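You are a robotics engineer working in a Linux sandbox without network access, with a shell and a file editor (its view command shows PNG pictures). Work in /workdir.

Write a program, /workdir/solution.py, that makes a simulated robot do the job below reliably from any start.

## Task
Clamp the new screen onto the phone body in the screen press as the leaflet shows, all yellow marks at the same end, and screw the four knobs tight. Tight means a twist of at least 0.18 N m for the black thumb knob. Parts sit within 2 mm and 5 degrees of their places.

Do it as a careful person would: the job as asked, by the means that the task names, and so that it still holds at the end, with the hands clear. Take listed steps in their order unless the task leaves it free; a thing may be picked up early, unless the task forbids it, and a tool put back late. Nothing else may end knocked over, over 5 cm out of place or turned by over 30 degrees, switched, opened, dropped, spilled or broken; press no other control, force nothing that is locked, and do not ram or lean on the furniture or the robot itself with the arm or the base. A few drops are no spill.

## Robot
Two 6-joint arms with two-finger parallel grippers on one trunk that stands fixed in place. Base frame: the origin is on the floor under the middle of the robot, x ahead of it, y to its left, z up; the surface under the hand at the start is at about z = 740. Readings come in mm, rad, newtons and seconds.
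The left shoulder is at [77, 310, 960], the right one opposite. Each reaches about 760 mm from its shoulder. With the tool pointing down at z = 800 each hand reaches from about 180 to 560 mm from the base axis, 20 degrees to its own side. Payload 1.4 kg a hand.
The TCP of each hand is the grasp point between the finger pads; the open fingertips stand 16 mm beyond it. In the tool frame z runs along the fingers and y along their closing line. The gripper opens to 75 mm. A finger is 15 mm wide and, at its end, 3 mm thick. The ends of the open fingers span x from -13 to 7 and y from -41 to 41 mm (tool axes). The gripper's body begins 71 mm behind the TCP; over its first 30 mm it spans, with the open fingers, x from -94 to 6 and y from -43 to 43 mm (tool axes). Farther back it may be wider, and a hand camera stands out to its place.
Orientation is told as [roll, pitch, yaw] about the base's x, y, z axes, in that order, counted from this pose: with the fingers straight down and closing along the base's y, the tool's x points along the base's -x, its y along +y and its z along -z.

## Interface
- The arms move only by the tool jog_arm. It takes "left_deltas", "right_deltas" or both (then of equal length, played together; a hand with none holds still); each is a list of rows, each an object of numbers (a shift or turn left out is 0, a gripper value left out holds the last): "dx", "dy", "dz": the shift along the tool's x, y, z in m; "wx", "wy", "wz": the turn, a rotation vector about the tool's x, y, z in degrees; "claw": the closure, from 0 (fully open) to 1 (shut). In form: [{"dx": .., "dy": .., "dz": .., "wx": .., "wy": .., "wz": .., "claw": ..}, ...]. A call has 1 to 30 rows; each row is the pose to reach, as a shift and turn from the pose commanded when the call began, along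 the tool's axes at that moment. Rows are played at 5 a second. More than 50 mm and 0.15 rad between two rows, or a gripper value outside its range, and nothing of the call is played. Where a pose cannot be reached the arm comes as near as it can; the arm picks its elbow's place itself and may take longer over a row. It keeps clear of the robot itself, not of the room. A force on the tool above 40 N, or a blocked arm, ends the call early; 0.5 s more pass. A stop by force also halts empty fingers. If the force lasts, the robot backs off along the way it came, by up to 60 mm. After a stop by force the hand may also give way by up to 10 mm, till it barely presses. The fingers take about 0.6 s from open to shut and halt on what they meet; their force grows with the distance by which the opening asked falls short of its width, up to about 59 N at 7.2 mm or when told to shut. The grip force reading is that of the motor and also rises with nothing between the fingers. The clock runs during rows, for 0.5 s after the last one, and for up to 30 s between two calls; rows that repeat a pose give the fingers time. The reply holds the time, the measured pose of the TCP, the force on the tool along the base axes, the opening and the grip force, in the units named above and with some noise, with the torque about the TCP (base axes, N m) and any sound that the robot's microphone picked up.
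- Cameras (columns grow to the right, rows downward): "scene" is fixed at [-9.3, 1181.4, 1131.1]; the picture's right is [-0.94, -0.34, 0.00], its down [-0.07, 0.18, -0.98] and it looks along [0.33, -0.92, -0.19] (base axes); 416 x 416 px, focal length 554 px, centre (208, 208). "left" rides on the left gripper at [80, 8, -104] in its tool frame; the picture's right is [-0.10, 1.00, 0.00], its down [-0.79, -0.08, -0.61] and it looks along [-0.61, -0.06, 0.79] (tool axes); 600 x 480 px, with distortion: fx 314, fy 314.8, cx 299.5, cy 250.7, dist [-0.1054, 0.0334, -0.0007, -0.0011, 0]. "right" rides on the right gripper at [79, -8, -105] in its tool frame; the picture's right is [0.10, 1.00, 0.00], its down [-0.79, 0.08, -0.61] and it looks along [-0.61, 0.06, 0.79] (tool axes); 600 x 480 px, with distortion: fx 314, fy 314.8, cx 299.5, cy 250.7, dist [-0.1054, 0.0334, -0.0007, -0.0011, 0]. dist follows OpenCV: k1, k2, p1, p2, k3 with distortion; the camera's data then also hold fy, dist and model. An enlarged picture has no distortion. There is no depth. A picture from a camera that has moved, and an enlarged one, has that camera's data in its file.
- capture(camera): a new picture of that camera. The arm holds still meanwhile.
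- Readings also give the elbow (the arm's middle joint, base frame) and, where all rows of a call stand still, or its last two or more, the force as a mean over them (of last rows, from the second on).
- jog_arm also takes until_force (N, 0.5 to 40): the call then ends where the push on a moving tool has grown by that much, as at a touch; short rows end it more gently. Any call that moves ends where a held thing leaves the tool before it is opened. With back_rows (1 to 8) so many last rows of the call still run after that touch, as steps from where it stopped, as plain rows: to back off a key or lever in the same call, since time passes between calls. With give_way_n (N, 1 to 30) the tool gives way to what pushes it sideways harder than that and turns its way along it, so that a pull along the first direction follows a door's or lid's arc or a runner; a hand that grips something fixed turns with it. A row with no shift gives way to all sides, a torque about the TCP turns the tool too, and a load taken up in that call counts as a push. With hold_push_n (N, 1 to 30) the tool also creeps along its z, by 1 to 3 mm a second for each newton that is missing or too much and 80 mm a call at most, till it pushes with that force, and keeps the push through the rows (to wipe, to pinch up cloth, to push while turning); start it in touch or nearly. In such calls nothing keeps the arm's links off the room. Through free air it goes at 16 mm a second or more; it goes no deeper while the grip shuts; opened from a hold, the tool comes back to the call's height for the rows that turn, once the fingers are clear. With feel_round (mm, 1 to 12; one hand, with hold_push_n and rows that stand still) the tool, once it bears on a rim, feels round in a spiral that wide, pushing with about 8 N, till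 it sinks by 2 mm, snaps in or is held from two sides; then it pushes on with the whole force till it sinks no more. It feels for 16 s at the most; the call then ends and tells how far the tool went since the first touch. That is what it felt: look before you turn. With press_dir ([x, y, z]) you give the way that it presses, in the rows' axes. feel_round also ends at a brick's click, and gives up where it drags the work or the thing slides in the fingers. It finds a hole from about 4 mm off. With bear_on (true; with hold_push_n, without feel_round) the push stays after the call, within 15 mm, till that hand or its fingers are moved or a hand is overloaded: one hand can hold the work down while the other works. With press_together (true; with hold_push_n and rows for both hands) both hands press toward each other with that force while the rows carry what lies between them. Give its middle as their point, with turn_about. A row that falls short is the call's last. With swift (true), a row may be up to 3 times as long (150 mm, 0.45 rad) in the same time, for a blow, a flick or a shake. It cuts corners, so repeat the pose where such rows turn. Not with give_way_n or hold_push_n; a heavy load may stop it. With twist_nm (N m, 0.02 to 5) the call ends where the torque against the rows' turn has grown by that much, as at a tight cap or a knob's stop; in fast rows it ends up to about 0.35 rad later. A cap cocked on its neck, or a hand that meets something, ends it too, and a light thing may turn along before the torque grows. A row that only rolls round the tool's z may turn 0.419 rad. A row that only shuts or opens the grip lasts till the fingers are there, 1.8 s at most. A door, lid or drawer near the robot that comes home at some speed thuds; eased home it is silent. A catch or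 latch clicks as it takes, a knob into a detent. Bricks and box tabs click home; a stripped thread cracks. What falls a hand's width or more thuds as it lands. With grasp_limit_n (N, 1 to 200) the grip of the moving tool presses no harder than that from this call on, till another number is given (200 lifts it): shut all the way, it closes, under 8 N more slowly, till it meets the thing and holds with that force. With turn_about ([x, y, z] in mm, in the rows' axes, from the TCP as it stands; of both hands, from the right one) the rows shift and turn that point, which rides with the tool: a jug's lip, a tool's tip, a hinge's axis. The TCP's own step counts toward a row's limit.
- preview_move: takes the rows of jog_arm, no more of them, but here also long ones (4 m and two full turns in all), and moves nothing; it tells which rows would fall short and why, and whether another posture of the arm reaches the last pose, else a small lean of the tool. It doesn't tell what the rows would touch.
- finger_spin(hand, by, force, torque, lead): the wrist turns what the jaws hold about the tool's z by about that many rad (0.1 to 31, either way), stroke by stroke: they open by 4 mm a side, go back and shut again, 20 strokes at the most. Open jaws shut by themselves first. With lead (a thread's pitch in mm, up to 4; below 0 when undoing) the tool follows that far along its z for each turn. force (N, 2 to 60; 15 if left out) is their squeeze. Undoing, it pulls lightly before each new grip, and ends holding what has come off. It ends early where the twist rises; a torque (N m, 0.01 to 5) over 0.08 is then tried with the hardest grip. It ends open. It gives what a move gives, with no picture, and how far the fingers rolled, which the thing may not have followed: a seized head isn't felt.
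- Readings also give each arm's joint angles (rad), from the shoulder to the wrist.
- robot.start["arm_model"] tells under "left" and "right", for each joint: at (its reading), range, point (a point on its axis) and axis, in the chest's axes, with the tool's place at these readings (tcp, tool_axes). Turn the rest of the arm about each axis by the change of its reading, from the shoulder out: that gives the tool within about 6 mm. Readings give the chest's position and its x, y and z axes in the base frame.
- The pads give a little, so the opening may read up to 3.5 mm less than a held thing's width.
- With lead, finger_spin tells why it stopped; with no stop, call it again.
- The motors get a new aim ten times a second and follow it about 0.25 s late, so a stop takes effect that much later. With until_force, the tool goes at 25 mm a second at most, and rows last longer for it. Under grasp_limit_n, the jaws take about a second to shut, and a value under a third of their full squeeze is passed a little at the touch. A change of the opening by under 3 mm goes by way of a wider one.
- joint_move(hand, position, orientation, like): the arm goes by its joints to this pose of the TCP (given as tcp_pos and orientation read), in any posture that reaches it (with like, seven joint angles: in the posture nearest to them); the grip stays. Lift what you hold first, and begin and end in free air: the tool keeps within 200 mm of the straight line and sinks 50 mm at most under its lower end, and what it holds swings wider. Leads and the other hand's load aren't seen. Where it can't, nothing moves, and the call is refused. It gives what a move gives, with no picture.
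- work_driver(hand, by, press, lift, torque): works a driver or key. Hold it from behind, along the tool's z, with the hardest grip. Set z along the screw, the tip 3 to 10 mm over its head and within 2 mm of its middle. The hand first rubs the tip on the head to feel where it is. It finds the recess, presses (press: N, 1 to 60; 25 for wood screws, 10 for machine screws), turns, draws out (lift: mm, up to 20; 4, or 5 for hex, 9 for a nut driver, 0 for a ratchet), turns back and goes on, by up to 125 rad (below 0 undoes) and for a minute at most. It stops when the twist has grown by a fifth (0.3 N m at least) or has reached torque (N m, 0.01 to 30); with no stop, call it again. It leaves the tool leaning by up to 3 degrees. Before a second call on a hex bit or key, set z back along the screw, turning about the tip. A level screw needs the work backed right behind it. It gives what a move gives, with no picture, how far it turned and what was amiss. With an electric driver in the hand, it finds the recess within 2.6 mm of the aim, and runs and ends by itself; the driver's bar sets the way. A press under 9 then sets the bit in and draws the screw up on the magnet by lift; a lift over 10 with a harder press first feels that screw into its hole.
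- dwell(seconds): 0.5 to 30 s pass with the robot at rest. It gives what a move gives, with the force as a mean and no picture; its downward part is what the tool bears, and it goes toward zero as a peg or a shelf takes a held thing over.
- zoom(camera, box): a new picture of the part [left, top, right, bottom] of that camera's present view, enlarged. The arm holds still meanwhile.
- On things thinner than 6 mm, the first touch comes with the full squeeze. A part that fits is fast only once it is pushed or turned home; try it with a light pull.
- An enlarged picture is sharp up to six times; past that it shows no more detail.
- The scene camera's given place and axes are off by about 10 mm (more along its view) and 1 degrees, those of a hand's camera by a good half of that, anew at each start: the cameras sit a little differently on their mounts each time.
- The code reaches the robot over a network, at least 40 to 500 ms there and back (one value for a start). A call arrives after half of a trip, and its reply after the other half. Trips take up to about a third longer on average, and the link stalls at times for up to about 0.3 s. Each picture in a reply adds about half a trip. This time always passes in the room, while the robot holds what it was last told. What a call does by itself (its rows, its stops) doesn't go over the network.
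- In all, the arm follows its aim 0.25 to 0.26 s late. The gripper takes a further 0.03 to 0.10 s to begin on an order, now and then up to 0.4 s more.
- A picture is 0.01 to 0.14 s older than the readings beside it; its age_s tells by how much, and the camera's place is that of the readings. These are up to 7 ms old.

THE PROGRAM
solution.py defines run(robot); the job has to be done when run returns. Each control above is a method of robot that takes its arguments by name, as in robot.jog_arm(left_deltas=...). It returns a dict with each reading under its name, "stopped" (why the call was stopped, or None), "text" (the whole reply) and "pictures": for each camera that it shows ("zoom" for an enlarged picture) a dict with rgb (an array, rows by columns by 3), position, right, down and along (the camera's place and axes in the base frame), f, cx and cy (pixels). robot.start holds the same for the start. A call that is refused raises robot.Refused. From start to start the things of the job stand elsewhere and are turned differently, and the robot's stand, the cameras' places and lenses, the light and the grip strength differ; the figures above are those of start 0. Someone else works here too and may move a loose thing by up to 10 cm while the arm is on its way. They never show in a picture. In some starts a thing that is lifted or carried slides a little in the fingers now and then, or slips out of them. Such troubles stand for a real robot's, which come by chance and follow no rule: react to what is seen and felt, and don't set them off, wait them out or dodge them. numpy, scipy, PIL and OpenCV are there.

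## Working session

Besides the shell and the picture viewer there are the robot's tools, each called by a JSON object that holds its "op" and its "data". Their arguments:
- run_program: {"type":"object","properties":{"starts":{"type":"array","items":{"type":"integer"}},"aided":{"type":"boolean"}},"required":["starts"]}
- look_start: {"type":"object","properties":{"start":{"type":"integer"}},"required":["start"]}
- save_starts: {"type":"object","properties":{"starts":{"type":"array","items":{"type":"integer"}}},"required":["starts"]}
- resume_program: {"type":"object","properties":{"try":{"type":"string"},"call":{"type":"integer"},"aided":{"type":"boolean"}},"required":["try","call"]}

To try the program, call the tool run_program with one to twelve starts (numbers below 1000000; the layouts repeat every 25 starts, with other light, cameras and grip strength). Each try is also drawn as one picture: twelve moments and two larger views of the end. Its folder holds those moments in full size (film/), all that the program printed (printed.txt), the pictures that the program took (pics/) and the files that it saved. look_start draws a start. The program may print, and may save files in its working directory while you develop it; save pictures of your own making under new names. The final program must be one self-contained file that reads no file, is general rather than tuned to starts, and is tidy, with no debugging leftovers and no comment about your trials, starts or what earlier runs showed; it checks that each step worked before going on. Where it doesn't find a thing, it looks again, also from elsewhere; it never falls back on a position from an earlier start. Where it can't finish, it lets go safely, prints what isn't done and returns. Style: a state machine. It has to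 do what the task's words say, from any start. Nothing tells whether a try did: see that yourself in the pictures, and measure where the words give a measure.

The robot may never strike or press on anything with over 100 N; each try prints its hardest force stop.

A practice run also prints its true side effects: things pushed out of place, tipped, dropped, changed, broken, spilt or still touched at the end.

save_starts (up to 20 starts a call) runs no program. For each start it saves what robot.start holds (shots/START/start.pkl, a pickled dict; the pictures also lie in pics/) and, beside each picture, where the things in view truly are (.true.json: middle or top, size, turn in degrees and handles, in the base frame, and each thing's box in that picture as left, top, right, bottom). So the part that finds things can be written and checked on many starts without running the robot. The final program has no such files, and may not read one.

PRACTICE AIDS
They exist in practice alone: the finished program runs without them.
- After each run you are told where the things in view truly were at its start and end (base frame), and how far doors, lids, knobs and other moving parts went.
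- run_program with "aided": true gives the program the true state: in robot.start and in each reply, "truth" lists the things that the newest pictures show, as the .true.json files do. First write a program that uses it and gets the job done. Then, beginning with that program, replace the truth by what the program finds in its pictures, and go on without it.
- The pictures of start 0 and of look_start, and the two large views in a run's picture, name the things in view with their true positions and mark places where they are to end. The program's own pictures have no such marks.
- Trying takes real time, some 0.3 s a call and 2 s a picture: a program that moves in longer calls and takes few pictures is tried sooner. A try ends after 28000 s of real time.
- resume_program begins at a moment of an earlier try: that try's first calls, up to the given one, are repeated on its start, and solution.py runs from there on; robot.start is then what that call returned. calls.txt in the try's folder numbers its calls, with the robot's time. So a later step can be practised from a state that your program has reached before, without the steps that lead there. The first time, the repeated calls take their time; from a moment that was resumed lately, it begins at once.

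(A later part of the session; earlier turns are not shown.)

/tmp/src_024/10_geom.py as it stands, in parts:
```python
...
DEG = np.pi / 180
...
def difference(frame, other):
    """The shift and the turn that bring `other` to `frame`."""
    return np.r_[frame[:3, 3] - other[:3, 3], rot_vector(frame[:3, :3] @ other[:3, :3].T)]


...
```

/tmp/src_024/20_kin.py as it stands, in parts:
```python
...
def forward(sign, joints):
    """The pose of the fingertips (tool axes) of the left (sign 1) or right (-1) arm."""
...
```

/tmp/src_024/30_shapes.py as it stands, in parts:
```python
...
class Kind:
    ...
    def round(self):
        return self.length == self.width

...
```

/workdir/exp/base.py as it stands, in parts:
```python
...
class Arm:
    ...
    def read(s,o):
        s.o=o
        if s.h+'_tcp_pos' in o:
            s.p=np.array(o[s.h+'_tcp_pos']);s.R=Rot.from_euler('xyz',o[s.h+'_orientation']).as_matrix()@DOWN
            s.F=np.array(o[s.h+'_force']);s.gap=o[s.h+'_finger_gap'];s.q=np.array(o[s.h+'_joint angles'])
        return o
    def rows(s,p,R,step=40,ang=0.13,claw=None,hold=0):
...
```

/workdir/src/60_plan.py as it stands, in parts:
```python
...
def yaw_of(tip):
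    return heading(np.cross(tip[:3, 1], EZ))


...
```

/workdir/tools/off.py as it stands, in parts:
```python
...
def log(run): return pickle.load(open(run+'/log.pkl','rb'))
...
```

```bash
cd /workdir && cat > tools/tw.py <<'E'
# twist readings of the TIGHTEN state, one line a stroke
import sys,re
for r in sys.argv[1:]:
    st=None; rows=[]; cur=None
    for l in open('/workdir/runs/%s_start%s/out.txt'%tuple(r.split('/'))):
        m=re.match(r'\[(\d+) \d+\] ([A-Z_]+) ',l)
        if m: st=m.group(2)
        if st!='TIGHTEN': continue
        if 'sight_press' in l: cur=[]; rows.append(cur)
        m=re.search(r'TURN gap (\S+) deg (\S+) Tz (\S+) z (\S+)',l)
        if m: cur.append(tuple(map(float,m.groups())))
    print(r, len(rows),'strokes')
    for c in rows:
        if c and max(x[2] for x in c)>0.2: print('    z %.2f'%c[-1][3],' '.join('%d:%d'%(x[1],round(x[2]*100)) for x in c))
E
python3 tools/tw.py 024/53 024/55 024/67
```

```text
024/53 24 strokes
    z 42.67 13:41 16:50 16:62 18:21 17:26 17:20 17:14 16:8
    z 42.46 14:21 16:22 16:20 17:20 16:20 16:10
    z 42.19 13:55 17:27 16:32 17:25 16:17 16:19
    z 42.24 16:7 13:58
    z 42.11 14:45 15:33
    z 41.36 15:16 16:23 16:22 16:25 16:26 16:28 16:27
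    z 41.23 12:89 17:57 17:39
    z 41.26 14:20 16:26 16:30 16:35
    z 41.18 14:37 16:42
024/55 22 strokes
    z 41.62 15:9 15:16 16:12 16:14 16:13 16:15 16:21 16:20
    z 41.60 15:16 16:19 16:17 16:13 16:14 16:19 16:23 16:25
    z 41.60 15:9 16:11 16:10 16:7 16:12 16:16 16:20 16:23
    z 41.35 14:21 16:26 16:29 16:33 16:34 16:38
    z 41.43 14:30 16:31 16:36 16:36
    z 41.25 15:15 16:14 16:14 16:24 16:31 16:35 16:42 16:43
    z 41.41 15:10 16:17 16:18 16:25 16:35 16:39
    z 41.33 13:42 16:46
024/67 31 strokes
    z 41.60 15:12 15:13 16:12 16:15 16:17 16:16 16:19 16:21
    z 41.69 15:20 16:18 16:13 16:20 16:20 16:22
    z 41.43 15:28 15:29 16:32 16:38
    z 41.47 14:25 16:33 16:32 16:34 16:34
    z 41.45 16:11 16:14 16:18 16:20 16:25
    z 41.28 15:30 15:39 16:39 15:48
    z 41.51 14:16 16:19 14:74
    z 41.39 13:48 14:80 16:74
```

View /workdir/runs/024_start53/film.png

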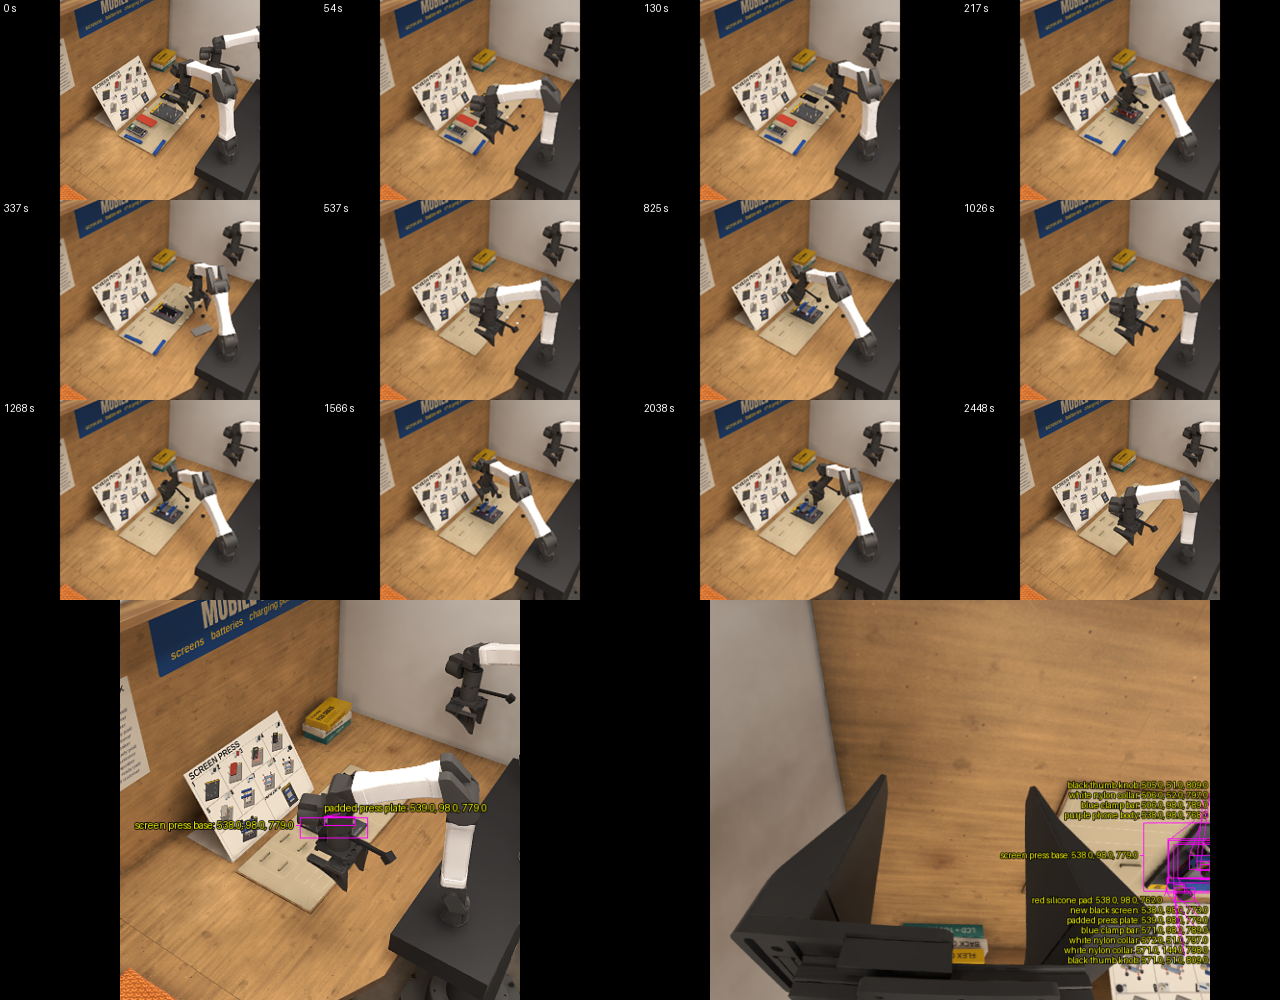

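```bash
cd /workdir && cat > tools/tw2.py <<'E'
exec(open('/workdir/tools/off.py').read())
import re
def knobs_of(r):
    run='runs/%s_start%s'%tuple(r.split('/')); S={e['n']:e for e in log(run) if e['kind']=='sent'}
    st=None; K={}; new=True
    for l in open(run+'/out.txt'):
        m=re.match(r'\[(\d+) \d+\] ([A-Z_]+) ',l)
        if m and m.group(2)!='SETBACK': st=m.group(2)
        if st!='TIGHTEN': continue
        if 'sight_press' in l:
            new=True; c=np.array(list(map(float,re.search(r'at \[([^\]]*)\]',l).group(1).split())))
        m=re.search(r'TURN gap (\S+) deg (\S+) Tz (\S+) z (\S+)',l)
        if m:
            e=S[int(l[1:].split()[0])]; k=tuple(np.sign(e['tip'][:2,3]-c[:2]).astype(int).tolist())
            if new: K.setdefault(k,[]).append([]); new=False
            K[k][-1].append((*map(float,m.groups()),e))
    return K
if __name__=='__main__':
  for r in sys.argv[1:]:
    print(r)
    for k,strokes in knobs_of(r).items():
        print('  ',k,'z %.2f'%strokes[-1][-1][3],'n',len(strokes),' | '.join(' '.join('%d'%round(x[2]*100) for x in s) for s in strokes[-3:]))
E
python3 tools/tw2.py 024/{50,53,55,60,61,64,58,66,70,67,63,68}
```

```text
024/50
   (1, 1) z 41.25 n 6 8 9 11 8 12 16 16 | 10 12 16 18 21 24 29 | 24 31 37 81
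   (1, -1) z 41.30 n 8 8 12 16 17 16 | 13 16 15 19 27 | 29 35 48 50
   (-1, -1) z 41.36 n 5 10 8 7 11 11 10 9 11 | 12 10 19 13 16 19 23 22 | 25 26 31 39 40 66
   (-1, 1) z 41.35 n 5 6 8 8 7 13 12 13 14 | 11 12 13 17 18 20 20 31 | 18 21 24 29 33 43
024/53
   (1, 1) z 42.11 n 4 21 22 20 20 20 10 | 55 27 32 25 17 19 | 45 33
   (1, -1) z 41.18 n 11 10 15 17 20 | 20 26 30 35 | 37 42
   (-1, 1) z 42.24 n 3 41 50 62 21 26 20 14 8 | 5 8 5 11 3 7 6 10 | 7 58
   (-1, -1) z 41.23 n 6 10 13 18 18 15 16 12 | 16 23 22 25 26 28 27 | 89 57 39
024/55
   (1, -1) z 41.33 n 7 10 10 11 10 15 12 | 10 17 18 25 35 39 | 42 46
   (1, 1) z 41.35 n 5 11 9 11 13 9 12 12 10 | 9 16 12 14 13 15 21 20 | 21 26 29 33 34 38
   (-1, -1) z 41.43 n 5 10 6 11 10 9 9 13 11 | 16 19 17 13 14 19 23 25 | 30 31 36 36
   (-1, 1) z 41.25 n 5 10 6 9 9 8 10 11 11 | 9 11 10 7 12 16 20 23 | 15 14 14 24 31 35 42 43
024/60
   (1, 1) z 41.29 n 7 10 8 10 10 14 18 | 10 14 19 20 24 28 | 34 38 47
   (1, -1) z 41.26 n 10 14 18 14 18 | 17 16 17 20 | 34 85 83 59
   (-1, -1) z 41.37 n 5 7 11 12 13 9 12 14 10 | 15 14 16 16 21 15 21 22 | 26 27 32 34 39 58
   (-1, 1) z 41.40 n 5 9 5 7 11 11 11 13 8 | 14 11 14 16 21 23 26 22 | 26 32 34 33 47
024/61
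   (1, 1) z 41.24 n 7 9 15 16 21 20 26 | 16 16 23 31 65 74 | 32
   (1, -1) z 41.33 n 8 15 13 11 8 12 | 15 15 18 26 32 | 34 43 51
   (-1, -1) z 41.43 n 5 10 9 10 9 10 12 14 9 | 10 15 12 14 18 21 23 23 | 31 30 33 38
   (-1, 1) z 41.27 n 5 6 8 8 9 10 14 5 11 | 9 10 15 18 19 18 24 26 | 20 24 26 34 34 43 45
024/64
   (1, 1) z 41.36 n 6 11 9 13 12 14 11 17 | 11 18 25 24 29 30 36 | 25 29
   (1, -1) z 41.38 n 8 6 12 12 15 11 | 10 14 21 29 36 | 38 47
   (-1, -1) z 41.44 n 5 8 10 12 7 14 12 12 9 | 12 15 20 17 20 16 21 23 | 29 29 34 39
   (-1, 1) z 41.21 n 6 8 11 12 11 15 20 20 24 | 14 17 22 24 26 33 39 42 | 42
024/58
   (1, 1) z 41.33 n 6 8 11 11 14 13 13 13 | 11 16 21 20 27 29 32 | 22 33 73
   (1, -1) z 41.29 n 7 12 17 13 14 12 17 | 8 11 15 19 27 32 | 33 45 49
   (-1, -1) z 41.34 n 5 9 12 8 11 12 12 9 10 | 14 17 17 15 16 18 24 19 | 24 26 33 34 38 39
   (-1, 1) z 41.26 n 5 5 6 12 10 6 9 13 12 | 10 10 11 13 12 23 19 25 | 14 18 20 25 30 36 42 47
024/66
   (1, 1) z 41.27 n 7 7 7 10 9 13 16 | 10 15 19 20 23 30 | 34 41 46
   (1, -1) z 41.29 n 8 13 11 11 11 10 | 12 15 10 19 24 | 29 28 41 47
   (-1, -1) z 41.41 n 5 10 10 8 12 9 11 13 12 | 13 12 12 12 13 19 23 21 | 25 28 30 33 33
   (-1, 1) z 41.39 n 5 6 7 8 10 10 6 11 12 | 10 14 14 17 22 19 23 25 | 25 28 33 35 39
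024/70
   (1, 1) z 41.25 n 10 11 14 17 24 | 27 34 38 47 | 50
   (1, -1) z 41.31 n 10 8 11 15 18 | 15 17 26 35 | 36 46 51
   (-1, 1) z 41.31 n 5 7 9 11 7 8 11 13 7 | 12 12 13 13 14 17 18 17 | 24 26 22 31 32 34 36
   (-1, -1) z 41.47 n 6 8 10 15 15 12 17 | 15 17 24 21 26 24 | 23 32 33 32 41
024/67
   (1, 1) z 41.28 n 8 7 4 7 5 7 | 11 14 18 20 25 | 30 39 39 48
   (1, -1) z 41.39 n 12 16 11 18 | 16 19 74 | 48 80 74
   (-1, -1) z 41.47 n 6 11 9 9 10 13 16 | 20 18 13 20 20 22 | 25 33 32 34 34
   (-1, 1) z 41.43 n 5 5 8 8 10 11 10 11 11 | 12 13 12 15 17 16 19 21 | 28 29 32 38
024/63
   (1, 1) z 41.31 n 6 9 11 13 13 11 14 12 | 14 19 19 23 23 25 31 | 28 29 39
   (1, -1) z 41.37 n 9 9 14 11 11 16 | 20 26 30 38 43 | 49
   (-1, 1) z 41.03 n 6 7 11 7 9 10 12 11 12 | 8 10 11 15 18 20 24 27 | 27 31 39 42 51
   (-1, -1) z 41.44 n 5 10 9 10 10 8 11 10 12 | 16 14 17 17 19 21 22 21 | 29 33 35 42
024/68
   (1, 1) z 41.14 n 6 8 10 12 10 13 11 14 | 12 8 11 10 16 22 17 | 13 16 21 29 32 63 88
   (1, -1) z 41.35 n 10 15 10 11 12 | 14 24 28 35 | 35 44
   (-1, 1) z 41.33 n 5 7 8 7 8 12 10 6 9 | 8 15 13 15 16 19 21 21 | 17 27 32 32 40 42
   (-1, -1) z 41.38 n 5 7 9 8 11 10 11 10 12 | 17 16 18 16 22 23 22 22 | 26 34 35 38 40
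```

```bash
cd /workdir && python3 - <<'E'
__name__='x'
exec(open('/workdir/tools/tw2.py').read())
np.set_printoptions(precision=1)
def show(r,k,idx):
    K=knobs_of(r)
    for i in idx:
        print(r,k,i)
        for gap,deg,tz,z,e in K[k][i]:
            print('   ',e['n'],'gap',gap,'deg',deg,'z',z,'yaw %.0f'%(yaw_of(e['tip'])/DEG),'tip',e['tip'][:3,3],'F',e['force'],'T',(e['torque']*100).round(),'lag',((e['command']-e['angles'])*1000).round())
show('024/53',(-1,1),[0,1,2]); show('024/53',(1,1),[0,1,2,3]); show('024/55',(1,1),[3,4])
E
```

```text
024/53 (-1, 1) 0
    899 gap 24.6 deg 13.0 z 42.99 yaw 36 tip [515.  138.9 793.7] F [ 5.2 -2.1 -2.7] T [-11. -65.  41.] lag [  4. -63.  40. -32. -29.  69.]
    900 gap 23.7 deg 16.0 z 42.95 yaw 20 tip [518.2 138.5 793.8] F [ 4.7 -2.3 -3.9] T [ -6. -73.  50.] lag [  3. -68.  48. -27. -34.  69.]
    901 gap 23.0 deg 16.0 z 42.9 yaw 4 tip [521.9 138.  794. ] F [ 5.4 -4.1 -3.5] T [ 28. -56.  62.] lag [  5. -66.  43.  -5. -48.  74.]
    902 gap 22.1 deg 18.0 z 42.85 yaw -13 tip [524.3 135.5 794.3] F [ 6.7 -4.6 -7.1] T [ 27. -16.  21.] lag [  8. -60.  31.  23. -42.  47.]
    903 gap 22.1 deg 17.0 z 42.81 yaw -30 tip [523.1 132.4 794. ] F [-0.7 -0.6 -5.5] T [ -2. -37.  26.] lag [  9. -39.   4.  57. -23.  41.]
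    904 gap 22.3 deg 17.0 z 42.76 yaw -47 tip [521.  129.8 793.6] F [-7.   1.1 -4.1] T [-15. -43.  20.] lag [ 11. -10.   2.  49.  -9.  36.]
    905 gap 22.3 deg 17.0 z 42.71 yaw -64 tip [518.1 127.9 793.6] F [-5.2  0.5 -3.1] T [ 3.  2. 14.] lag [ 14. -14.   9.  34.   2.  24.]
    906 gap 22.1 deg 16.0 z 42.67 yaw -79 tip [514.8 126.7 793.7] F [-6.5  0.3 -2.3] T [5. 8. 8.] lag [17. -5. -5. 38.  6. 31.]
024/53 (-1, 1) 1
    965 gap 24.8 deg 16.0 z 42.63 yaw 33 tip [513.4 138.5 797.1] F [ 4.6 -2.9 -1.7] T [ 19. -13.   5.] lag [ 10. -56.  41. -37. -29.  24.]
    966 gap 24.8 deg 16.0 z 42.58 yaw 17 tip [513.6 138.2 797. ] F [ 6.3 -3.2 -1.6] T [ 15. -12.   8.] lag [ 11. -56.  42. -36. -31.  22.]
    967 gap 24.6 deg 16.0 z 42.54 yaw 1 tip [513.8 138.1 797. ] F [ 6.2 -3.4 -1.7] T [ 26. -12.   5.] lag [ 12. -52.  34. -27. -34.  20.]
    968 gap 24.6 deg 16.0 z 42.49 yaw -15 tip [513.8 138.  796.9] F [ 4.3 -3.4 -3.1] T [ 36. -18.  11.] lag [ 13. -53.  35. -27. -37.  17.]
    969 gap 24.6 deg 16.0 z 42.45 yaw -31 tip [514.  137.7 796.6] F [-6.4  1.4 -4.4] T [ 27. -33.   3.] lag [ 15. -33.   9.   6. -41.  20.]
    970 gap 24.6 deg 16.0 z 42.4 yaw -47 tip [513.8 137.5 796.1] F [-8.4  0.8 -2.6] T [ 37. -51.   7.] lag [ 17.  -3.   5.   4. -44.  18.]
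    971 gap 24.6 deg 16.0 z 42.36 yaw -63 tip [513.5 137.5 796.2] F [-8.4 -0.3 -2. ] T [ 43. -42.   6.] lag [ 17.  -2.   4.   5. -44.  20.]
    972 gap 24.6 deg 16.0 z 42.31 yaw -79 tip [513.2 137.6 796.5] F [-8.5  1.  -1.5] T [ 24. -21.  10.] lag [ 15.  -8.  16.  -8. -38.  21.]
024/53 (-1, 1) 2
    1031 gap 23.2 deg 16.0 z 42.27 yaw 33 tip [517.6 139.8 792.6] F [ 6.5 -1.8 -4.2] T [  9. -17.   7.] lag [  5. -64.  38. -16. -38.  23.]
    1032 gap 23.0 deg 13.0 z 42.24 yaw 20 tip [519.  138.8 792.4] F [ 4.3 -3.  -5.4] T [ 22. -72.  58.] lag [  6. -64.  35. -12. -50.  78.]
024/53 (1, 1) 0
    870 gap 24.6 deg 16.0 z 42.94 yaw 19 tip [582.9 137.3 796.4] F [ 6.3 -3.5 -1.4] T [20. -6.  5.] lag [  9. -53.  36. -33. -29.   8.]
    871 gap 24.6 deg 16.0 z 42.9 yaw 3 tip [583.4 136.1 796.4] F [ 6.  -1.9 -0.7] T [ 19. -10.   9.] lag [ 10. -55.  41. -38. -33.  12.]
    872 gap 24.6 deg 16.0 z 42.85 yaw -13 tip [583.4 135.  796.4] F [ 5.3 -2.3 -1.6] T [ 30. -16.   6.] lag [ 11. -53.  38. -35. -36.   9.]
    873 gap 24.6 deg 16.0 z 42.81 yaw -29 tip [582.9 134.  795.3] F [-7.9  1.  -1. ] T [ 20. -32.   7.] lag [ 14.  -1.   5.  -5. -42.   8.]
    874 gap 24.6 deg 16.0 z 42.76 yaw -45 tip [582.2 133.  795.6] F [-7.3 -0.3 -0.7] T [ 26. -20.   8.] lag [ 14.   6.  -9.   9. -42.  11.]
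    875 gap 24.4 deg 16.0 z 42.72 yaw -61 tip [581.3 132.2 795.8] F [-8.1  0.5 -0.1] T [25. -3.  7.] lag [ 15.   4.  -3.   5. -47.  21.]
024/53 (1, 1) 1
    936 gap 23.5 deg 14.0 z 42.68 yaw 20 tip [584.4 138.  795.3] F [ 4.8 -2.5 -2.8] T [ -7. -54.  21.] lag [  9. -57.  35. -27. -41.  39.]
    937 gap 23.5 deg 16.0 z 42.64 yaw 4 tip [584.8 136.5 795.5] F [ 4.3 -3.7 -3.3] T [ -2. -44.  22.] lag [  9. -53.  28. -17. -41.  38.]
    938 gap 23.5 deg 16.0 z 42.59 yaw -12 tip [584.8 134.9 795.6] F [ 5.5 -1.4 -2.8] T [ -7. -32.  20.] lag [ 10. -51.  25. -13. -39.  35.]
    939 gap 23.5 deg 17.0 z 42.54 yaw -29 tip [584.3 133.5 794.7] F [-7.1  1.2 -1.8] T [ -7. -52.  20.] lag [ 10.  -0.  -6.  18. -33.  20.]
    940 gap 23.5 deg 16.0 z 42.5 yaw -45 tip [583.4 132.1 794.8] F [-6.4  0.3 -1.5] T [  6. -10.  20.] lag [ 13.  -2.   0.  10. -37.  24.]
    941 gap 23.5 deg 16.0 z 42.46 yaw -61 tip [582.3 131.4 795. ] F [-6.5 -0.3 -1.2] T [18.  9. 10.] lag [ 13.  -1.   0.  10. -37.  24.]
024/53 (1, 1) 2
    1000 gap 23.5 deg 13.0 z 42.42 yaw 22 tip [584.9 137.3 794.8] F [ 4.2 -4.9 -2.5] T [ 15. -79.  55.] lag [ 11. -60.  37. -30. -54.  68.]
    1001 gap 23.2 deg 17.0 z 42.37 yaw 5 tip [586.5 135.6 795.2] F [ 4.7 -3.  -2.4] T [-16. -58.  27.] lag [  5. -60.  41. -26. -35.  52.]
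    1002 gap 23.2 deg 16.0 z 42.33 yaw -11 tip [586.4 133.6 795.4] F [ 4.5 -2.  -3.4] T [-10. -41.  32.] lag [  8. -58.  38. -20. -36.  48.]
    1003 gap 23.2 deg 17.0 z 42.28 yaw -28 tip [585.4 131.8 794.4] F [-5.7  0.6 -1.8] T [-14. -11.  25.] lag [  9.  -3.  -4.  23. -30.  36.]
    1004 gap 23.2 deg 16.0 z 42.24 yaw -44 tip [584.3 130.1 794.7] F [-6.3  0.2 -2. ] T [-3.  5. 17.] lag [ 11.  -5.   3.  15. -30.  40.]
    1005 gap 23.2 deg 16.0 z 42.19 yaw -60 tip [582.5 129.  794.6] F [-7.4  0.7 -2. ] T [ 3. 11. 19.] lag [ 13.  -2.  -1.  18. -30.  37.]
024/53 (1, 1) 3
    1060 gap 23.5 deg 14.0 z 42.15 yaw 21 tip [585.  137.2 795. ] F [ 4.6 -3.2 -4. ] T [ 11. -57.  45.] lag [  7. -61.  42. -33. -45.  55.]
    1061 gap 23.2 deg 15.0 z 42.11 yaw 6 tip [586.6 135.7 795.4] F [ 4.8 -2.8 -3.1] T [-16. -64.  33.] lag [  8. -61.  41. -25. -49.  63.]
024/55 (1, 1) 3
    1059 gap 24.2 deg 15.0 z 41.93 yaw 41 tip [569.2 197.  805.5] F [ 4.7 -2.9  0.3] T [ 12. -18.   9.] lag [  8. -20.   2.   1. -41.  25.]
    1060 gap 24.2 deg 15.0 z 41.88 yaw 26 tip [570.1 194.5 805.6] F [ 4.2 -1.4 -0.7] T [ -8. -33.  16.] lag [ 10. -25.  11.  -7. -43.  41.]
    1061 gap 24.2 deg 16.0 z 41.84 yaw 9 tip [570.6 193.  805.7] F [ 4.7 -1.5 -1.1] T [ -9. -29.  12.] lag [  9. -22.   6.   3. -35.  33.]
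    1062 gap 24.2 deg 16.0 z 41.79 yaw -7 tip [570.6 191.1 805.7] F [ 3.9 -1.5 -0.9] T [ -7. -10.  14.] lag [ 10. -22.   8.   2. -33.  34.]
    1063 gap 24.2 deg 16.0 z 41.75 yaw -23 tip [569.2 189.3 804.1] F [-6.4  0.7  1. ] T [ -5. -20.  13.] lag [ 10.  28. -26.  34. -25.  30.]
    1064 gap 24.2 deg 16.0 z 41.7 yaw -39 tip [568.1 188.  804. ] F [-4.7  0.7  1.1] T [ 0. 20. 15.] lag [ 12.  29. -25.  30. -28.  36.]
    1065 gap 24.2 deg 16.0 z 41.66 yaw -55 tip [566.7 187.  803.6] F [-6.9  0.6  1.1] T [ 3. -8. 21.] lag [ 13.  31. -30.  34. -26.  40.]
    1066 gap 24.2 deg 16.0 z 41.62 yaw -71 tip [565.1 186.1 803.7] F [-5.  -0.2 -0.1] T [16. 27. 20.] lag [ 13.  37. -39.  41. -24.  45.]
024/55 (1, 1) 4
    1117 gap 24.0 deg 14.0 z 41.58 yaw 42 tip [569.  196.  803.4] F [ 4.8 -2.1 -0.6] T [ -8. -40.  21.] lag [  9. -30.  16. -16. -40.  52.]
    1118 gap 24.0 deg 16.0 z 41.53 yaw 26 tip [569.9 194.1 803.7] F [ 4.3 -1.4  0. ] T [-17. -27.  26.] lag [  8. -30.  19. -16. -34.  53.]
    1119 gap 24.0 deg 16.0 z 41.49 yaw 10 tip [570.3 192.6 803.9] F [ 5.2 -0.5 -0.2] T [ -8. -19.  29.] lag [  9. -25.   8.   1. -33.  50.]
    1120 gap 23.8 deg 16.0 z 41.44 yaw -6 tip [570.3 191.1 803.9] F [ 6.7 -3.2 -1.6] T [-10.  12.  33.] lag [  9. -23.   4.   8. -33.  52.]
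    1121 gap 23.8 deg 16.0 z 41.4 yaw -22 tip [569.2 189.5 802.2] F [-5.4  0.  -0.5] T [-17. -13.  34.] lag [  9.  27. -31.  44. -26.  50.]
    1122 gap 23.8 deg 16.0 z 41.35 yaw -38 tip [568.  188.2 802.2] F [-4.3  0.  -0.2] T [-2. 12. 38.] lag [ 11.  25. -24.  34. -28.  58.]
```

```bash
cd /workdir && cat > tools/tk.py <<'E'
__name__='x'
exec(open('/workdir/tools/tw2.py').read())
np.set_printoptions(precision=1)
r=sys.argv[1]; run='runs/%s_start%s'%tuple(r.split('/')); L=log(run)
for rng in sys.argv[2:]:
    a,b=map(int,rng.split('-')); print()
    for e in L:
        if a<=e.get('n',0)<=b:
            if e['kind']=='fit': print(e['n'],'fit',e['tag'],e['frame'][:3,3],'%.2f'%e['share'])
            if e['kind']=='sent': print(e['n'],e['tag'],'gap',e['gap'],'yaw %.0f lean %.0f'%(yaw_of(e['tip'])/DEG,np.arcsin(-e['tip'][2,0])/DEG),'tip',e['tip'][:3,3],'F',e['force'],'Tz',e['torque'][2],'lag',((e['command']-e['angles'])*1000).round())
E
python3 tools/tk.py 024/53 892-900 958-966 1024-1032 994-1001
```

```text
892 fit sight_press [546.9  90.1 760. ] 0.92
893 follow gap 41.6 yaw 48 lean 19 tip [524.1 130.6 830.4] F [-1.7  0.2 -0.7] Tz -0.02 lag [  8. -17.  31. -14.   1.  -3.]
894 aim gap 41.6 yaw 49 lean 20 tip [518.9 136.7 828.4] F [-1.2 -0.3  0.5] Tz -0.04 lag [  7.  -3.  31. -12.   1.   1.]
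895 aim gap 41.6 yaw 48 lean 19 tip [519.  136.  827.9] F [-0.8 -0.3  1.1] Tz -0.03 lag [  7.  -1.  31. -15.   4.   1.]
896 aim gap 41.6 yaw 48 lean 20 tip [522.4 135.4 828.1] F [ 0.3 -1.2  0.7] Tz -0.03 lag [ 7.  0. 30. -4.  2.  1.]
897 swing gap 41.6 yaw 48 lean 18 tip [511.5 139.8 792.9] F [-4.7  1.2  1.6] Tz -0.01 lag [ 7. -1. 33. -9.  0.  2.]
898 take_knob gap 24.6 yaw 49 lean 18 tip [513.  139.4 792.8] F [-3.2  1.2  2. ] Tz 0.03 lag [ 6. -2. 33. -3.  0.  3.]
899 turn_knob gap 24.6 yaw 36 lean 18 tip [515.  138.9 793.7] F [ 5.2 -2.1 -2.7] Tz 0.41 lag [  4. -63.  40. -32. -29.  69.]
900 turn_knob gap 23.7 yaw 20 lean 18 tip [518.2 138.5 793.8] F [ 4.7 -2.3 -3.9] Tz 0.5 lag [  3. -68.  48. -27. -34.  69.]

958 follow gap 41.6 yaw 47 lean 19 tip [522.6 126.5 830.6] F [ 1.3 -0.8  0.3] Tz -0.04 lag [  9. -25.  28. -15.   0.  -2.]
959 fit sight_press [546.9  90.8 759.7] 0.95
960 follow gap 41.6 yaw 48 lean 19 tip [523.1 131.4 827.3] F [ 3.6 -1.5  0.5] Tz -0.01 lag [  8. -21.  26. -12.   0.  -2.]
961 aim gap 41.6 yaw 49 lean 19 tip [517.6 137.4 824.6] F [-0.7 -0.2  2. ] Tz -0.03 lag [  8.  -6.  27. -14.   3.   0.]
962 aim gap 41.6 yaw 49 lean 20 tip [519.7 137.3 824.4] F [-1.2  0.4  0.6] Tz -0.06 lag [  8.  -1.  27. -11.   1.   3.]
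963 swing gap 41.6 yaw 49 lean 18 tip [511.1 141.1 796.6] F [-2.4  1.2  0.9] Tz 0.01 lag [  8.   8.  29. -14.  -1.   3.]
964 take_knob gap 24.8 yaw 49 lean 18 tip [512.9 139.5 796.3] F [-4.1  1.6  1.7] Tz 0.04 lag [ 8.  7. 29. -5.  4.  2.]
965 turn_knob gap 24.8 yaw 33 lean 18 tip [513.4 138.5 797.1] F [ 4.6 -2.9 -1.7] Tz 0.05 lag [ 10. -56.  41. -37. -29.  24.]
966 turn_knob gap 24.8 yaw 17 lean 17 tip [513.6 138.2 797. ] F [ 6.3 -3.2 -1.6] Tz 0.08 lag [ 11. -56.  42. -36. -31.  22.]

1024 fit sight_press [546.9  89.6 759.4] 0.92
1025 follow gap 42.1 yaw 48 lean 19 tip [524.4 130.5 828.3] F [ 1.4 -0.4 -0.6] Tz -0.05 lag [  7. -22.  32. -13.   0.  -4.]
1026 aim gap 42.1 yaw 48 lean 19 tip [518.2 136.1 827.4] F [-2.9  0.2  0.5] Tz 0.01 lag [  6.  -2.  33. -16.   4.  -2.]
1027 aim gap 42.1 yaw 48 lean 19 tip [518.3 136.3 826. ] F [-3.6  1.5  0.6] Tz 0.0 lag [  6.  -3.  34. -20.   1.   1.]
1028 aim gap 42.1 yaw 48 lean 19 tip [519.1 136.1 825.9] F [-4.7  2.2  0.1] Tz -0.02 lag [  5.  -1.  35. -21.   1.   1.]
1029 swing gap 42.1 yaw 48 lean 18 tip [508.7 140.  791.3] F [-4.1  0.8  1.2] Tz 0.06 lag [  6.  -4.  37. -22.   1.   0.]
1030 take_knob gap 23.2 yaw 49 lean 19 tip [515.5 141.6 791.6] F [-2.   0.3  1.4] Tz -0.01 lag [  2.  -4.  37.  -1. -11.   4.]
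1031 turn_knob gap 23.2 yaw 33 lean 19 tip [517.6 139.8 792.6] F [ 6.5 -1.8 -4.2] Tz 0.07 lag [  5. -64.  38. -16. -38.  23.]
1032 turn_knob gap 23.0 yaw 20 lean 19 tip [519.  138.8 792.4] F [ 4.3 -3.  -5.4] Tz 0.58 lag [  6. -64.  35. -12. -50.  78.]

994 fit sight_press [548.1  89.4 760.2] 0.94
995 aim gap 42.1 yaw 35 lean 38 tip [585.9 136.6 828.5] F [-1.   0.9  1.9] Tz 0.0 lag [  5.  -3.  41. -19.   1.   1.]
996 aim gap 42.1 yaw 35 lean 38 tip [587.3 136.5 828.7] F [-0.3 -0.3  1.8] Tz 0.01 lag [  5.  -0.  40. -22.   0.   2.]
997 aim gap 42.1 yaw 35 lean 38 tip [588.7 135.9 827.5] F [-3.4  1.2  0.7] Tz 0.02 lag [  5.  -3.  41. -20.  -1.   2.]
998 swing gap 42.1 yaw 35 lean 36 tip [579.7 140.3 793.5] F [-3.3  1.1  1. ] Tz 0.0 lag [  4.   3.  41. -22.  -3.   3.]
999 take_knob gap 23.7 yaw 35 lean 36 tip [582.7 139.4 794.2] F [-3.5  2.1  1.9] Tz -0.05 lag [  4.   3.  41. -10.  -3.   5.]
1000 turn_knob gap 23.5 yaw 22 lean 36 tip [584.9 137.3 794.8] F [ 4.2 -4.9 -2.5] Tz 0.55 lag [ 11. -60.  37. -30. -54.  68.]
1001 turn_knob gap 23.2 yaw 5 lean 35 tip [586.5 135.6 795.2] F [ 4.7 -3.  -2.4] Tz 0.27 lag [  5. -60.  41. -26. -35.  52.]
```

```bash
cd /workdir && cat > tools/sag.py <<'E'
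exec(open('/workdir/tools/off.py').read())
RUNS=['024/%d'%s for s in (50,53,55,60,61,64,58,66,70,67,63,68)]+['023/%d'%s for s in (27,38,43,47,29,31,33,41,44,48,34,40)]+['022/%d'%s for s in (20,7,9,17,1,12,21,24,15)]
D={}
for r in RUNS:
    L=log('runs/%s_start%s'%tuple(r.split('/')))
    D[r]=[{k:v for k,v in e.items() if k in('kind','tag','state','n','side','angles','command','tip','force','torque','gap','frame')} for e in L if e['kind']=='sent' or e['kind']=='fit' and e['tag']=='sight_press']
pickle.dump(D,open('/tmp/sent.pkl','wb'))
E
python3 tools/sag.py; python3 - <<'E'
import pickle,numpy as np
np.set_printoptions(precision=0,suppress=True,linewidth=200)
D=pickle.load(open('/tmp/sent.pkl','rb'))
f=lambda a:'%s'%' '.join('%4d'%round(x) for x in a)
print('run | follow lag mean j2 j3 j4 (sd j2) L | same R | knob swing lag j2 pct 5 50 95 | tip z over press at grip pct 0 50 100')
for r,L in D.items():
    o=[r]
    for side in('left','right'):
        g=np.array([(e['command']-e['angles'])[1:4]*1000 for e in L if e['kind']=='sent' and e['tag']=='follow' and e['side']==side and e['gap']>70])
        o.append(f(g.mean(0))+' (%d)'%g[:,0].std())
    s=[(e['command']-e['angles'])[1]*1000 for e in L if e['kind']=='sent' and e['tag']=='swing' and e['state'] in('TIGHTEN','RUN_DOWN')]
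    z=[];pz=760
    for e in L:
        if e['kind']=='fit': pz=e['frame'][2,3]
        elif e['tag']=='take_knob' and e['state']=='TIGHTEN': z.append(e['tip'][2,3]-pz)
    if z: o+= [f(np.percentile([x for x in s if x>-15],[5,50,95])),f(np.percentile(z,[0,50,100]))]
    print(' | '.join(o))
E
```

```text
run | follow lag mean j2 j3 j4 (sd j2) L | same R | knob swing lag j2 pct 5 50 95 | tip z over press at grip pct 0 50 100
024/50 |   -1   -2   -1 (5) |   -1   -1   -2 (7) |   20   26   30 |   37   44   46
024/53 |   -3   -1   -2 (11) |    0   -2   -1 (6) |   -1    6   12 |   32   34   37
024/55 |   -2   -1   -1 (5) |   -2   -3    0 (6) |   23   27   32 |   43   45   47
024/60 |    0   -3   -1 (6) |   -1   -3    0 (6) |   17   22   29 |   38   43   47
024/61 |   -1    2   -5 (6) |   -2   -3   -1 (6) |   17   23   27 |   40   43   45
024/64 |   -3    2   -4 (6) |   -2    0   -4 (7) |   18   24   32 |   41   43   46
024/58 |   -2    3   -5 (6) |    0   -3   -2 (7) |   17   25   31 |   40   44   47
024/66 |   -3    0   -2 (5) |   -4   -6    0 (7) |   12   21   28 |   37   42   46
024/70 |   -6    8   -6 (7) |    0   -3    0 (5) |   16   27   35 |   39   45   48
024/67 |    1   -7    1 (7) |    2   -5   -1 (7) |   22   30   41 |   36   44   48
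024/63 |    3   -5   -1 (7) |   -1   -3   -1 (6) |   26   41   49 |   41   45   50
024/68 |    0   -5    1 (5) |   -1   -2   -1 (6) |   19   25   33 |   41   44   48
023/27 |   -1   -2   -2 (7) |    1   -5   -1 (8) |   20   28   34 |   41   44   49
023/38 |    1   -4   -1 (6) |    1   -3   -2 (7) |   22   27   32 |   42   45   48
023/43 |    1   -4   -1 (5) |    0   -2   -1 (5) |   26   37   43 |   41   46   49
023/47 |    0   -3   -1 (5) |    1   -5    1 (4) |   24   29   34 |   43   46   49
023/29 |    0   -2   -2 (6) |    0   -4    0 (6) |   23   28   35 |   41   45   48
023/31 |    0    1   -4 (7) |    1   -3    0 (6) |   17   23   30 |   39   44   48
023/33 |   -3    4   -5 (7) |   -1   -3   -1 (6)
023/41 |   -1   -3    0 (5) |   10  -14    2 (8)
023/44 |   -1   -2   -1 (6) |    3   -6    0 (7) |   20   25   31 |   41   44   46
023/48 |   -2   -2    0 (7) |    0   -4   -1 (6) |   16   21   24 |   38   41   43
023/34 |    1   -6    1 (7) |    0   -4   -1 (6) |   21   25   32 |   42   45   48
023/40 |   -1    0   -3 (5) |    0   -5   -1 (6) |   19   24   31 |   38   44   48
022/20 |   -2    0   -3 (6) |    2   -4    1 (6) |   21   27   34 |   41   45   49
022/7 |    1   -8    3 (7) |   -3   -1   -3 (6) |   19   26   33 |   41   45   50
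022/9 |   -1   -1   -3 (9) |   -2   -1   -2 (6) |    3   10   25 |   31   36   40
022/17 |   -3    2   -3 (7) |    0   -4   -1 (6) |    4   11   22 |   33   36   42
022/1 |   -4    3   -4 (6) |   -1   -4    0 (6) |   12   19   24 |   38   41   45
022/12 |   -4    1   -3 (7) |   -1   -3   -2 (5) |   10   17   22 |   36   40   43
022/21 |   -1   -3   -2 (7) |    3   -7    0 (7) |   14   20   28 |   39   41   47
022/24 |    1   -9    3 (6) |   -1   -1   -2 (5) |   27   35   39 |   45   49   53
022/15 |    1   -6    0 (7) |   -1   -4    0 (6) |   21   28   47 |   40   46   57
```

```bash
cd /workdir && python3 - <<'E'
exec(open('/workdir/tools/off.py').read())
D=pickle.load(open('/tmp/sent.pkl','rb'))
f=lambda a:'%s'%' '.join('%4d'%round(x) for x in a)
for r in ('024/53','024/63','022/9'):
    print(r)
    F=[e for e in D[r] if e['kind']=='sent' and e['tag']=='follow' and e['side']=='left']
    for i in range(0,len(F),14):
        G=F[i:i+14]
        lag=np.array([(e['command']-e['angles'])*1000 for e in G]); ang=np.array([e['angles'] for e in G])
        d=np.array([difference(forward(1,e['command']),forward(1,e['angles']))*[1,1,1,1000,1000,1000] for e in G])
        print('  ',G[0]['n'],'lag',f(lag.mean(0)),'| sd',f(lag.std(0)[1:4]),'| cart',f(d.mean(0)),'| j3 %.2f'%ang[:,2].mean())
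E
cat src/20_kin.py
```

```text
024/53
   2 lag    0   -4   -1   -1    0    1 | sd    7    5    5 | cart    1    0    2   -2   -6   -1 | j3 1.62
   31 lag   -1   -2   -5   -1   -1    0 | sd    5    6    4 | cart    2   -1    3   -2   -8    0 | j3 1.23
   113 lag    2    0  -10    0    0    1 | sd    8    7    7 | cart    3    1    3   -2   -9    1 | j3 1.06
   169 lag    1   -4   -6   -1    1    0 | sd    6    4    4 | cart    3    0    3   -2  -10    1 | j3 1.34
   238 lag   -1    0   -7   -1   -1    0 | sd    5    4    6 | cart    2   -1    2   -2   -8   -1 | j3 1.40
   319 lag    0   -1   -5    0   -1    0 | sd    7    5    7 | cart    2   -1    2   -3   -5    0 | j3 1.31
   383 lag    2   -2   -6    0   -1    1 | sd    7    5    6 | cart    2    0    3   -4   -7    1 | j3 1.20
   468 lag    2  -11    8   -5    1    2 | sd   10   13    8 | cart    0    1    3   -3   -8    1 | j3 1.14
   678 lag    0  -20   23  -12    0    1 | sd    7   12    7 | cart   -1    1    4   -4   -8    0 | j3 1.18
   791 lag    3  -24   34  -16    3   -2 | sd    8   12    6 | cart   -2    3    3   -1   -7    6 | j3 1.00
   960 lag    0  -22   34  -17    3   -4 | sd    5    5    5 | cart   -2    2    2   -2   -7    5 | j3 1.02
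   1105 lag   -2  -21   33  -17    3   -5 | sd    6    7    6 | cart   -3    0    2   -4   -7    4 | j3 1.03
024/63
   2 lag    0    0   -5    1    0    1 | sd    8    6    6 | cart    1    0    1   -1   -5   -1 | j3 1.60
   31 lag   -2   -2   -3   -3   -1    0 | sd    6    4    3 | cart    1   -1    2   -2   -8   -1 | j3 1.17
   115 lag    1   -4   -3   -3    0    0 | sd    5    8    5 | cart    2    0    3   -3   -9    1 | j3 1.15
   170 lag    1    0   -5   -4   -2    2 | sd    5    8    5 | cart    3    0    2   -4   -9   -2 | j3 1.54
   239 lag    1    0   -3   -4    0   -1 | sd    6    4    5 | cart    2    0    1   -2   -6    2 | j3 1.62
   301 lag    1    0   -4   -2   -1    0 | sd    6   12    8 | cart    1   -1    2   -5   -5    1 | j3 1.07
   363 lag    0    2   -8    0    1   -1 | sd    4    7    4 | cart    2   -1    1   -4   -5    1 | j3 1.26
   448 lag    0   -1   -2   -4    1    0 | sd    6    6    4 | cart    2   -1    2   -4   -7    0 | j3 1.18
   563 lag   -2    7  -13   -1    1    0 | sd    6   10    7 | cart    2   -2    1   -3   -7   -1 | j3 1.17
   748 lag   -2   11  -20    5    2   -1 | sd    4    9    8 | cart    3   -2    0   -1   -5    0 | j3 1.33
   890 lag   -2   13  -25    8    3   -3 | sd    3    4    4 | cart    3   -2    1    0   -5    2 | j3 1.16
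   1016 lag   -2   14  -28    9    4   -2 | sd    5    7    6 | cart    4   -2    1    0   -7    1 | j3 1.16
   1140 lag   -2   19  -30   10    3   -1 | sd    3    6    7 | cart    3   -2   -1    1   -2    1 | j3 1.18
022/9
   2 lag    1   -2   -2   -2    0    3 | sd    7    7    7 | cart    1    0    2   -2   -6   -2 | j3 1.47
   65 lag   -1   -2   -4   -2    0   -1 | sd    7    7    6 | cart    2   -1    2   -2   -8    0 | j3 1.13
   106 lag    2   -3   -8    1    0    0 | sd    6    7    8 | cart    2    0    4   -3  -10    2 | j3 1.03
   180 lag    2   -1   -5   -2    0    2 | sd    7    5    6 | cart    2    0    2   -4   -7    0 | j3 1.64
   246 lag   -2   -1   -5    2    0   -1 | sd    6    7    7 | cart    1   -1    2   -1   -5   -1 | j3 1.36
   348 lag    2   -2   -3   -2   -1    1 | sd    7    6    8 | cart    2    0    2   -5   -7    2 | j3 1.35
   443 lag    4    0   -2   -6   -6    2 | sd    8    6    6 | cart    2   -1    1  -10   -4    0 | j3 1.33
   536 lag    4   -1   -1   -8   -7    2 | sd    7    8    8 | cart    2   -1    2  -12   -6   -1 | j3 1.33
   673 lag    2   -9   13  -11   -7    2 | sd   10    8    5 | cart    0    0    1  -11   -3   -1 | j3 1.29
   851 lag    3  -12   16  -12   -7    0 | sd    4    6    4 | cart    0    0    2  -11   -5    0 | j3 1.22
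   990 lag    2  -19   28  -18   -4   -3 | sd    5    6    5 | cart   -1    1    2   -9   -7    3 | j3 1.04
   1115 lag    3  -20   33  -21   -4   -2 | sd    5    8    4 | cart   -1    1    1   -8   -6    3 | j3 1.03
   1232 lag    3  -15   33  -21   -3   -2 | sd   12   12    5 | cart   -2    1   -1   -7   -2    3 | j3 1.00
# ---------------------------------------------------------------- the arm's build

SHOULDER_X, SHOULDER_Y, SHOULDER_Z, SHOULDER_OUT = 60.0, 300.0, 960.0, 20.0
UPPER_ARM, FOREARM, WRIST_LINK = 264.0, np.array([245.0, 0.0, 60.0]), 74.0
TIP_IN_TOOL = np.array([5.0, 0.0, 16.0])          # midway between the fingertips
TIP_FROM_WRIST = TIP_IN_TOOL + [44.0, 0.0, 166.3]
LONGEST_REACH = 511.0
JOINT_LOW = np.array([-2.0, -1.2, 0.25, -1.42, -1.42, -1.96])
JOINT_HIGH = np.array([2.0, 1.95, 2.75, 1.42, 1.42, 1.96])
TRUNK_X, SLAB_X, SLAB_Z = 140.0, 178.0, 875.0     # the hand has to stay ahead of the trunk and of the slab under the arms
FULL_GAP = 75.0
HEEL = np.array([-18.0, 0.0, -3.0])               # the far corner of a finger's end, from its tip
WEDGE_LEAN = 18 * DEG                             # at this lean a finger's wedge points straight down


def forward(sign, joints):
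    """The pose of the fingertips (tool axes) of the left (sign 1) or right (-1) arm."""
    turn = rot(EZ * joints[0])
    point = np.array([SHOULDER_X, sign * SHOULDER_Y, SHOULDER_Z]) + turn @ EX * SHOULDER_OUT
    for angle, link in ((joints[1], EZ * UPPER_ARM), (joints[2] - np.pi / 2, FOREARM), (joints[3], EX * WRIST_LINK)):
        turn = turn @ rot(EY * angle)
        point = point + turn @ link
    turn = turn @ rot(EZ * joints[4]) @ rot(EX * joints[5]) @ rot(EY * np.pi / 2)
    return pose(point + turn @ TIP_FROM_WRIST, turn)


def joints_for(sign, tip):
    """The joint angles that put the fingertips at this pose, or None if it is out of reach."""
    wrist = apply(tip, -TIP_FROM_WRIST) - [SHOULDER_X, sign * SHOULDER_Y, SHOULDER_Z]
    swing = heading(wrist)
    out, across, fingers = toward(swing), toward(swing + np.pi / 2), tip[:3, 2]
    pitch = np.arctan2(-fingers[2], fingers @ out)
    ahead = wrist @ out - SHOULDER_OUT - WRIST_LINK * np.cos(pitch)
    up = wrist[2] + WRIST_LINK * np.sin(pitch)
    reach, fore = np.hypot(ahead, up), norm(FOREARM)
    if not 100 < reach < LONGEST_REACH or trunk_room(tip) < 0:
        return None
    at_shoulder = np.arccos((UPPER_ARM ** 2 + reach ** 2 - fore ** 2) / (2 * UPPER_ARM * reach))
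    at_elbow = np.arccos((UPPER_ARM ** 2 + fore ** 2 - reach ** 2) / (2 * UPPER_ARM * fore))
    shoulder = np.pi / 2 - np.arctan2(up, ahead) - at_shoulder
    elbow = np.pi - at_elbow + np.arctan2(FOREARM[2], FOREARM[0])
    unrolled = np.cross(across, np.cos(pitch) * out - np.sin(pitch) * EZ)
    roll = np.arctan2(np.cross(unrolled, tip[:3, 0]) @ fingers, unrolled @ tip[:3, 0])
    joints = np.array([swing, shoulder, elbow, pitch - shoulder - elbow + np.pi / 2, np.arcsin(fingers @ across), roll])
    return joints if np.all((joints > JOINT_LOW) & (joints < JOINT_HIGH)) else None


def bearing(sign, point):
    return heading(point - np.array([SHOULDER_X, sign * SHOULDER_Y, 0]))


def swing_slope(sign, point):
    """How far a point moves outward for each mm that the shoulder lifts it."""
    out = (point - [SHOULDER_X, sign * SHOULDER_Y, 0]) * [1, 1, 0]
    return out * (SHOULDER_Z - point[2]) / (norm(out) * (norm(out) - SHOULDER_OUT))


def nearest_joints(sign, tip, point, most_tilt):
    """The joints for a pose that may be tilted about a point to bring it within reach, and that tilt."""
    axis = toward(bearing(sign, point) - np.pi / 2)
    for tilt in np.arange(0, most_tilt + 1e-6, DEG):
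        joints = joints_for(sign, turned_about(tip, point, axis * tilt))
        if joints is not None:
            return joints, tilt
    return None, most_tilt


def strain(joints):
    """How near the joints are to the ends of their ranges or the arm to being stretched out."""
    room = np.r_[joints - JOINT_LOW, JOINT_HIGH - joints]
    return float(np.sum(np.maximum(1 - room / 0.3, 0) ** 2) + 4 * max(1.1 - joints[2], 0) ** 2)


def jacobian(sign, joints, point=(0, 0, 0)):
    here = forward(sign, joints) @ pose(point)
    return np.array([difference(forward(sign, joints + 1e-5 * step) @ pose(point), here) / 1e-5 for step in np.eye(6)]).T


@lru_cache(maxsize=None)
def hand_corners(gap):
    """The corners of both fingers, the gripper's body and the camera, from the fingertips in tool axes."""
    sections = ((0, -3, 3), (HEEL[2], HEEL[0], 3.5), (-24, -20, 7), (-74, -52, 26))      # z, far edge's x, thickness
    pieces = [[(x, side * (gap / 2 + y), z) for z, back, thick in pair for x in (back, 2) for y in (0, thick)]
              for side in (-1, 1) for pair in zip(sections, sections[1:])]
    pieces.append([(x, y, z) for z, x, y in product((-80, -150), (-99, 4), (-58, 58))])
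    pieces.append([(x, y, z) for x, z in ((4, -121), (75, -106), (90, -121), (75, -136)) for y in (-22, 22)])
    return np.array(pieces, float)


@lru_cache(maxsize=None)
def hand_solids(gap):
    return [Solid.around(corners) for corners in hand_corners(gap)]


def trunk_room(tip):
    corners = apply(tip, hand_corners(0)[-2:])
    return (corners[..., 0] - np.where(corners[..., 2] < SLAB_Z, SLAB_X, TRUNK_X)).min()


def rightmost(tip, joints):
    """The least y of the hand and of the wrist's motors."""
    motors = apply(tip, -TIP_FROM_WRIST) + 65 * toward(joints[0])
    return min(motors[1] - 50, apply(tip, hand_corners(FULL_GAP))[..., 1].min())
```

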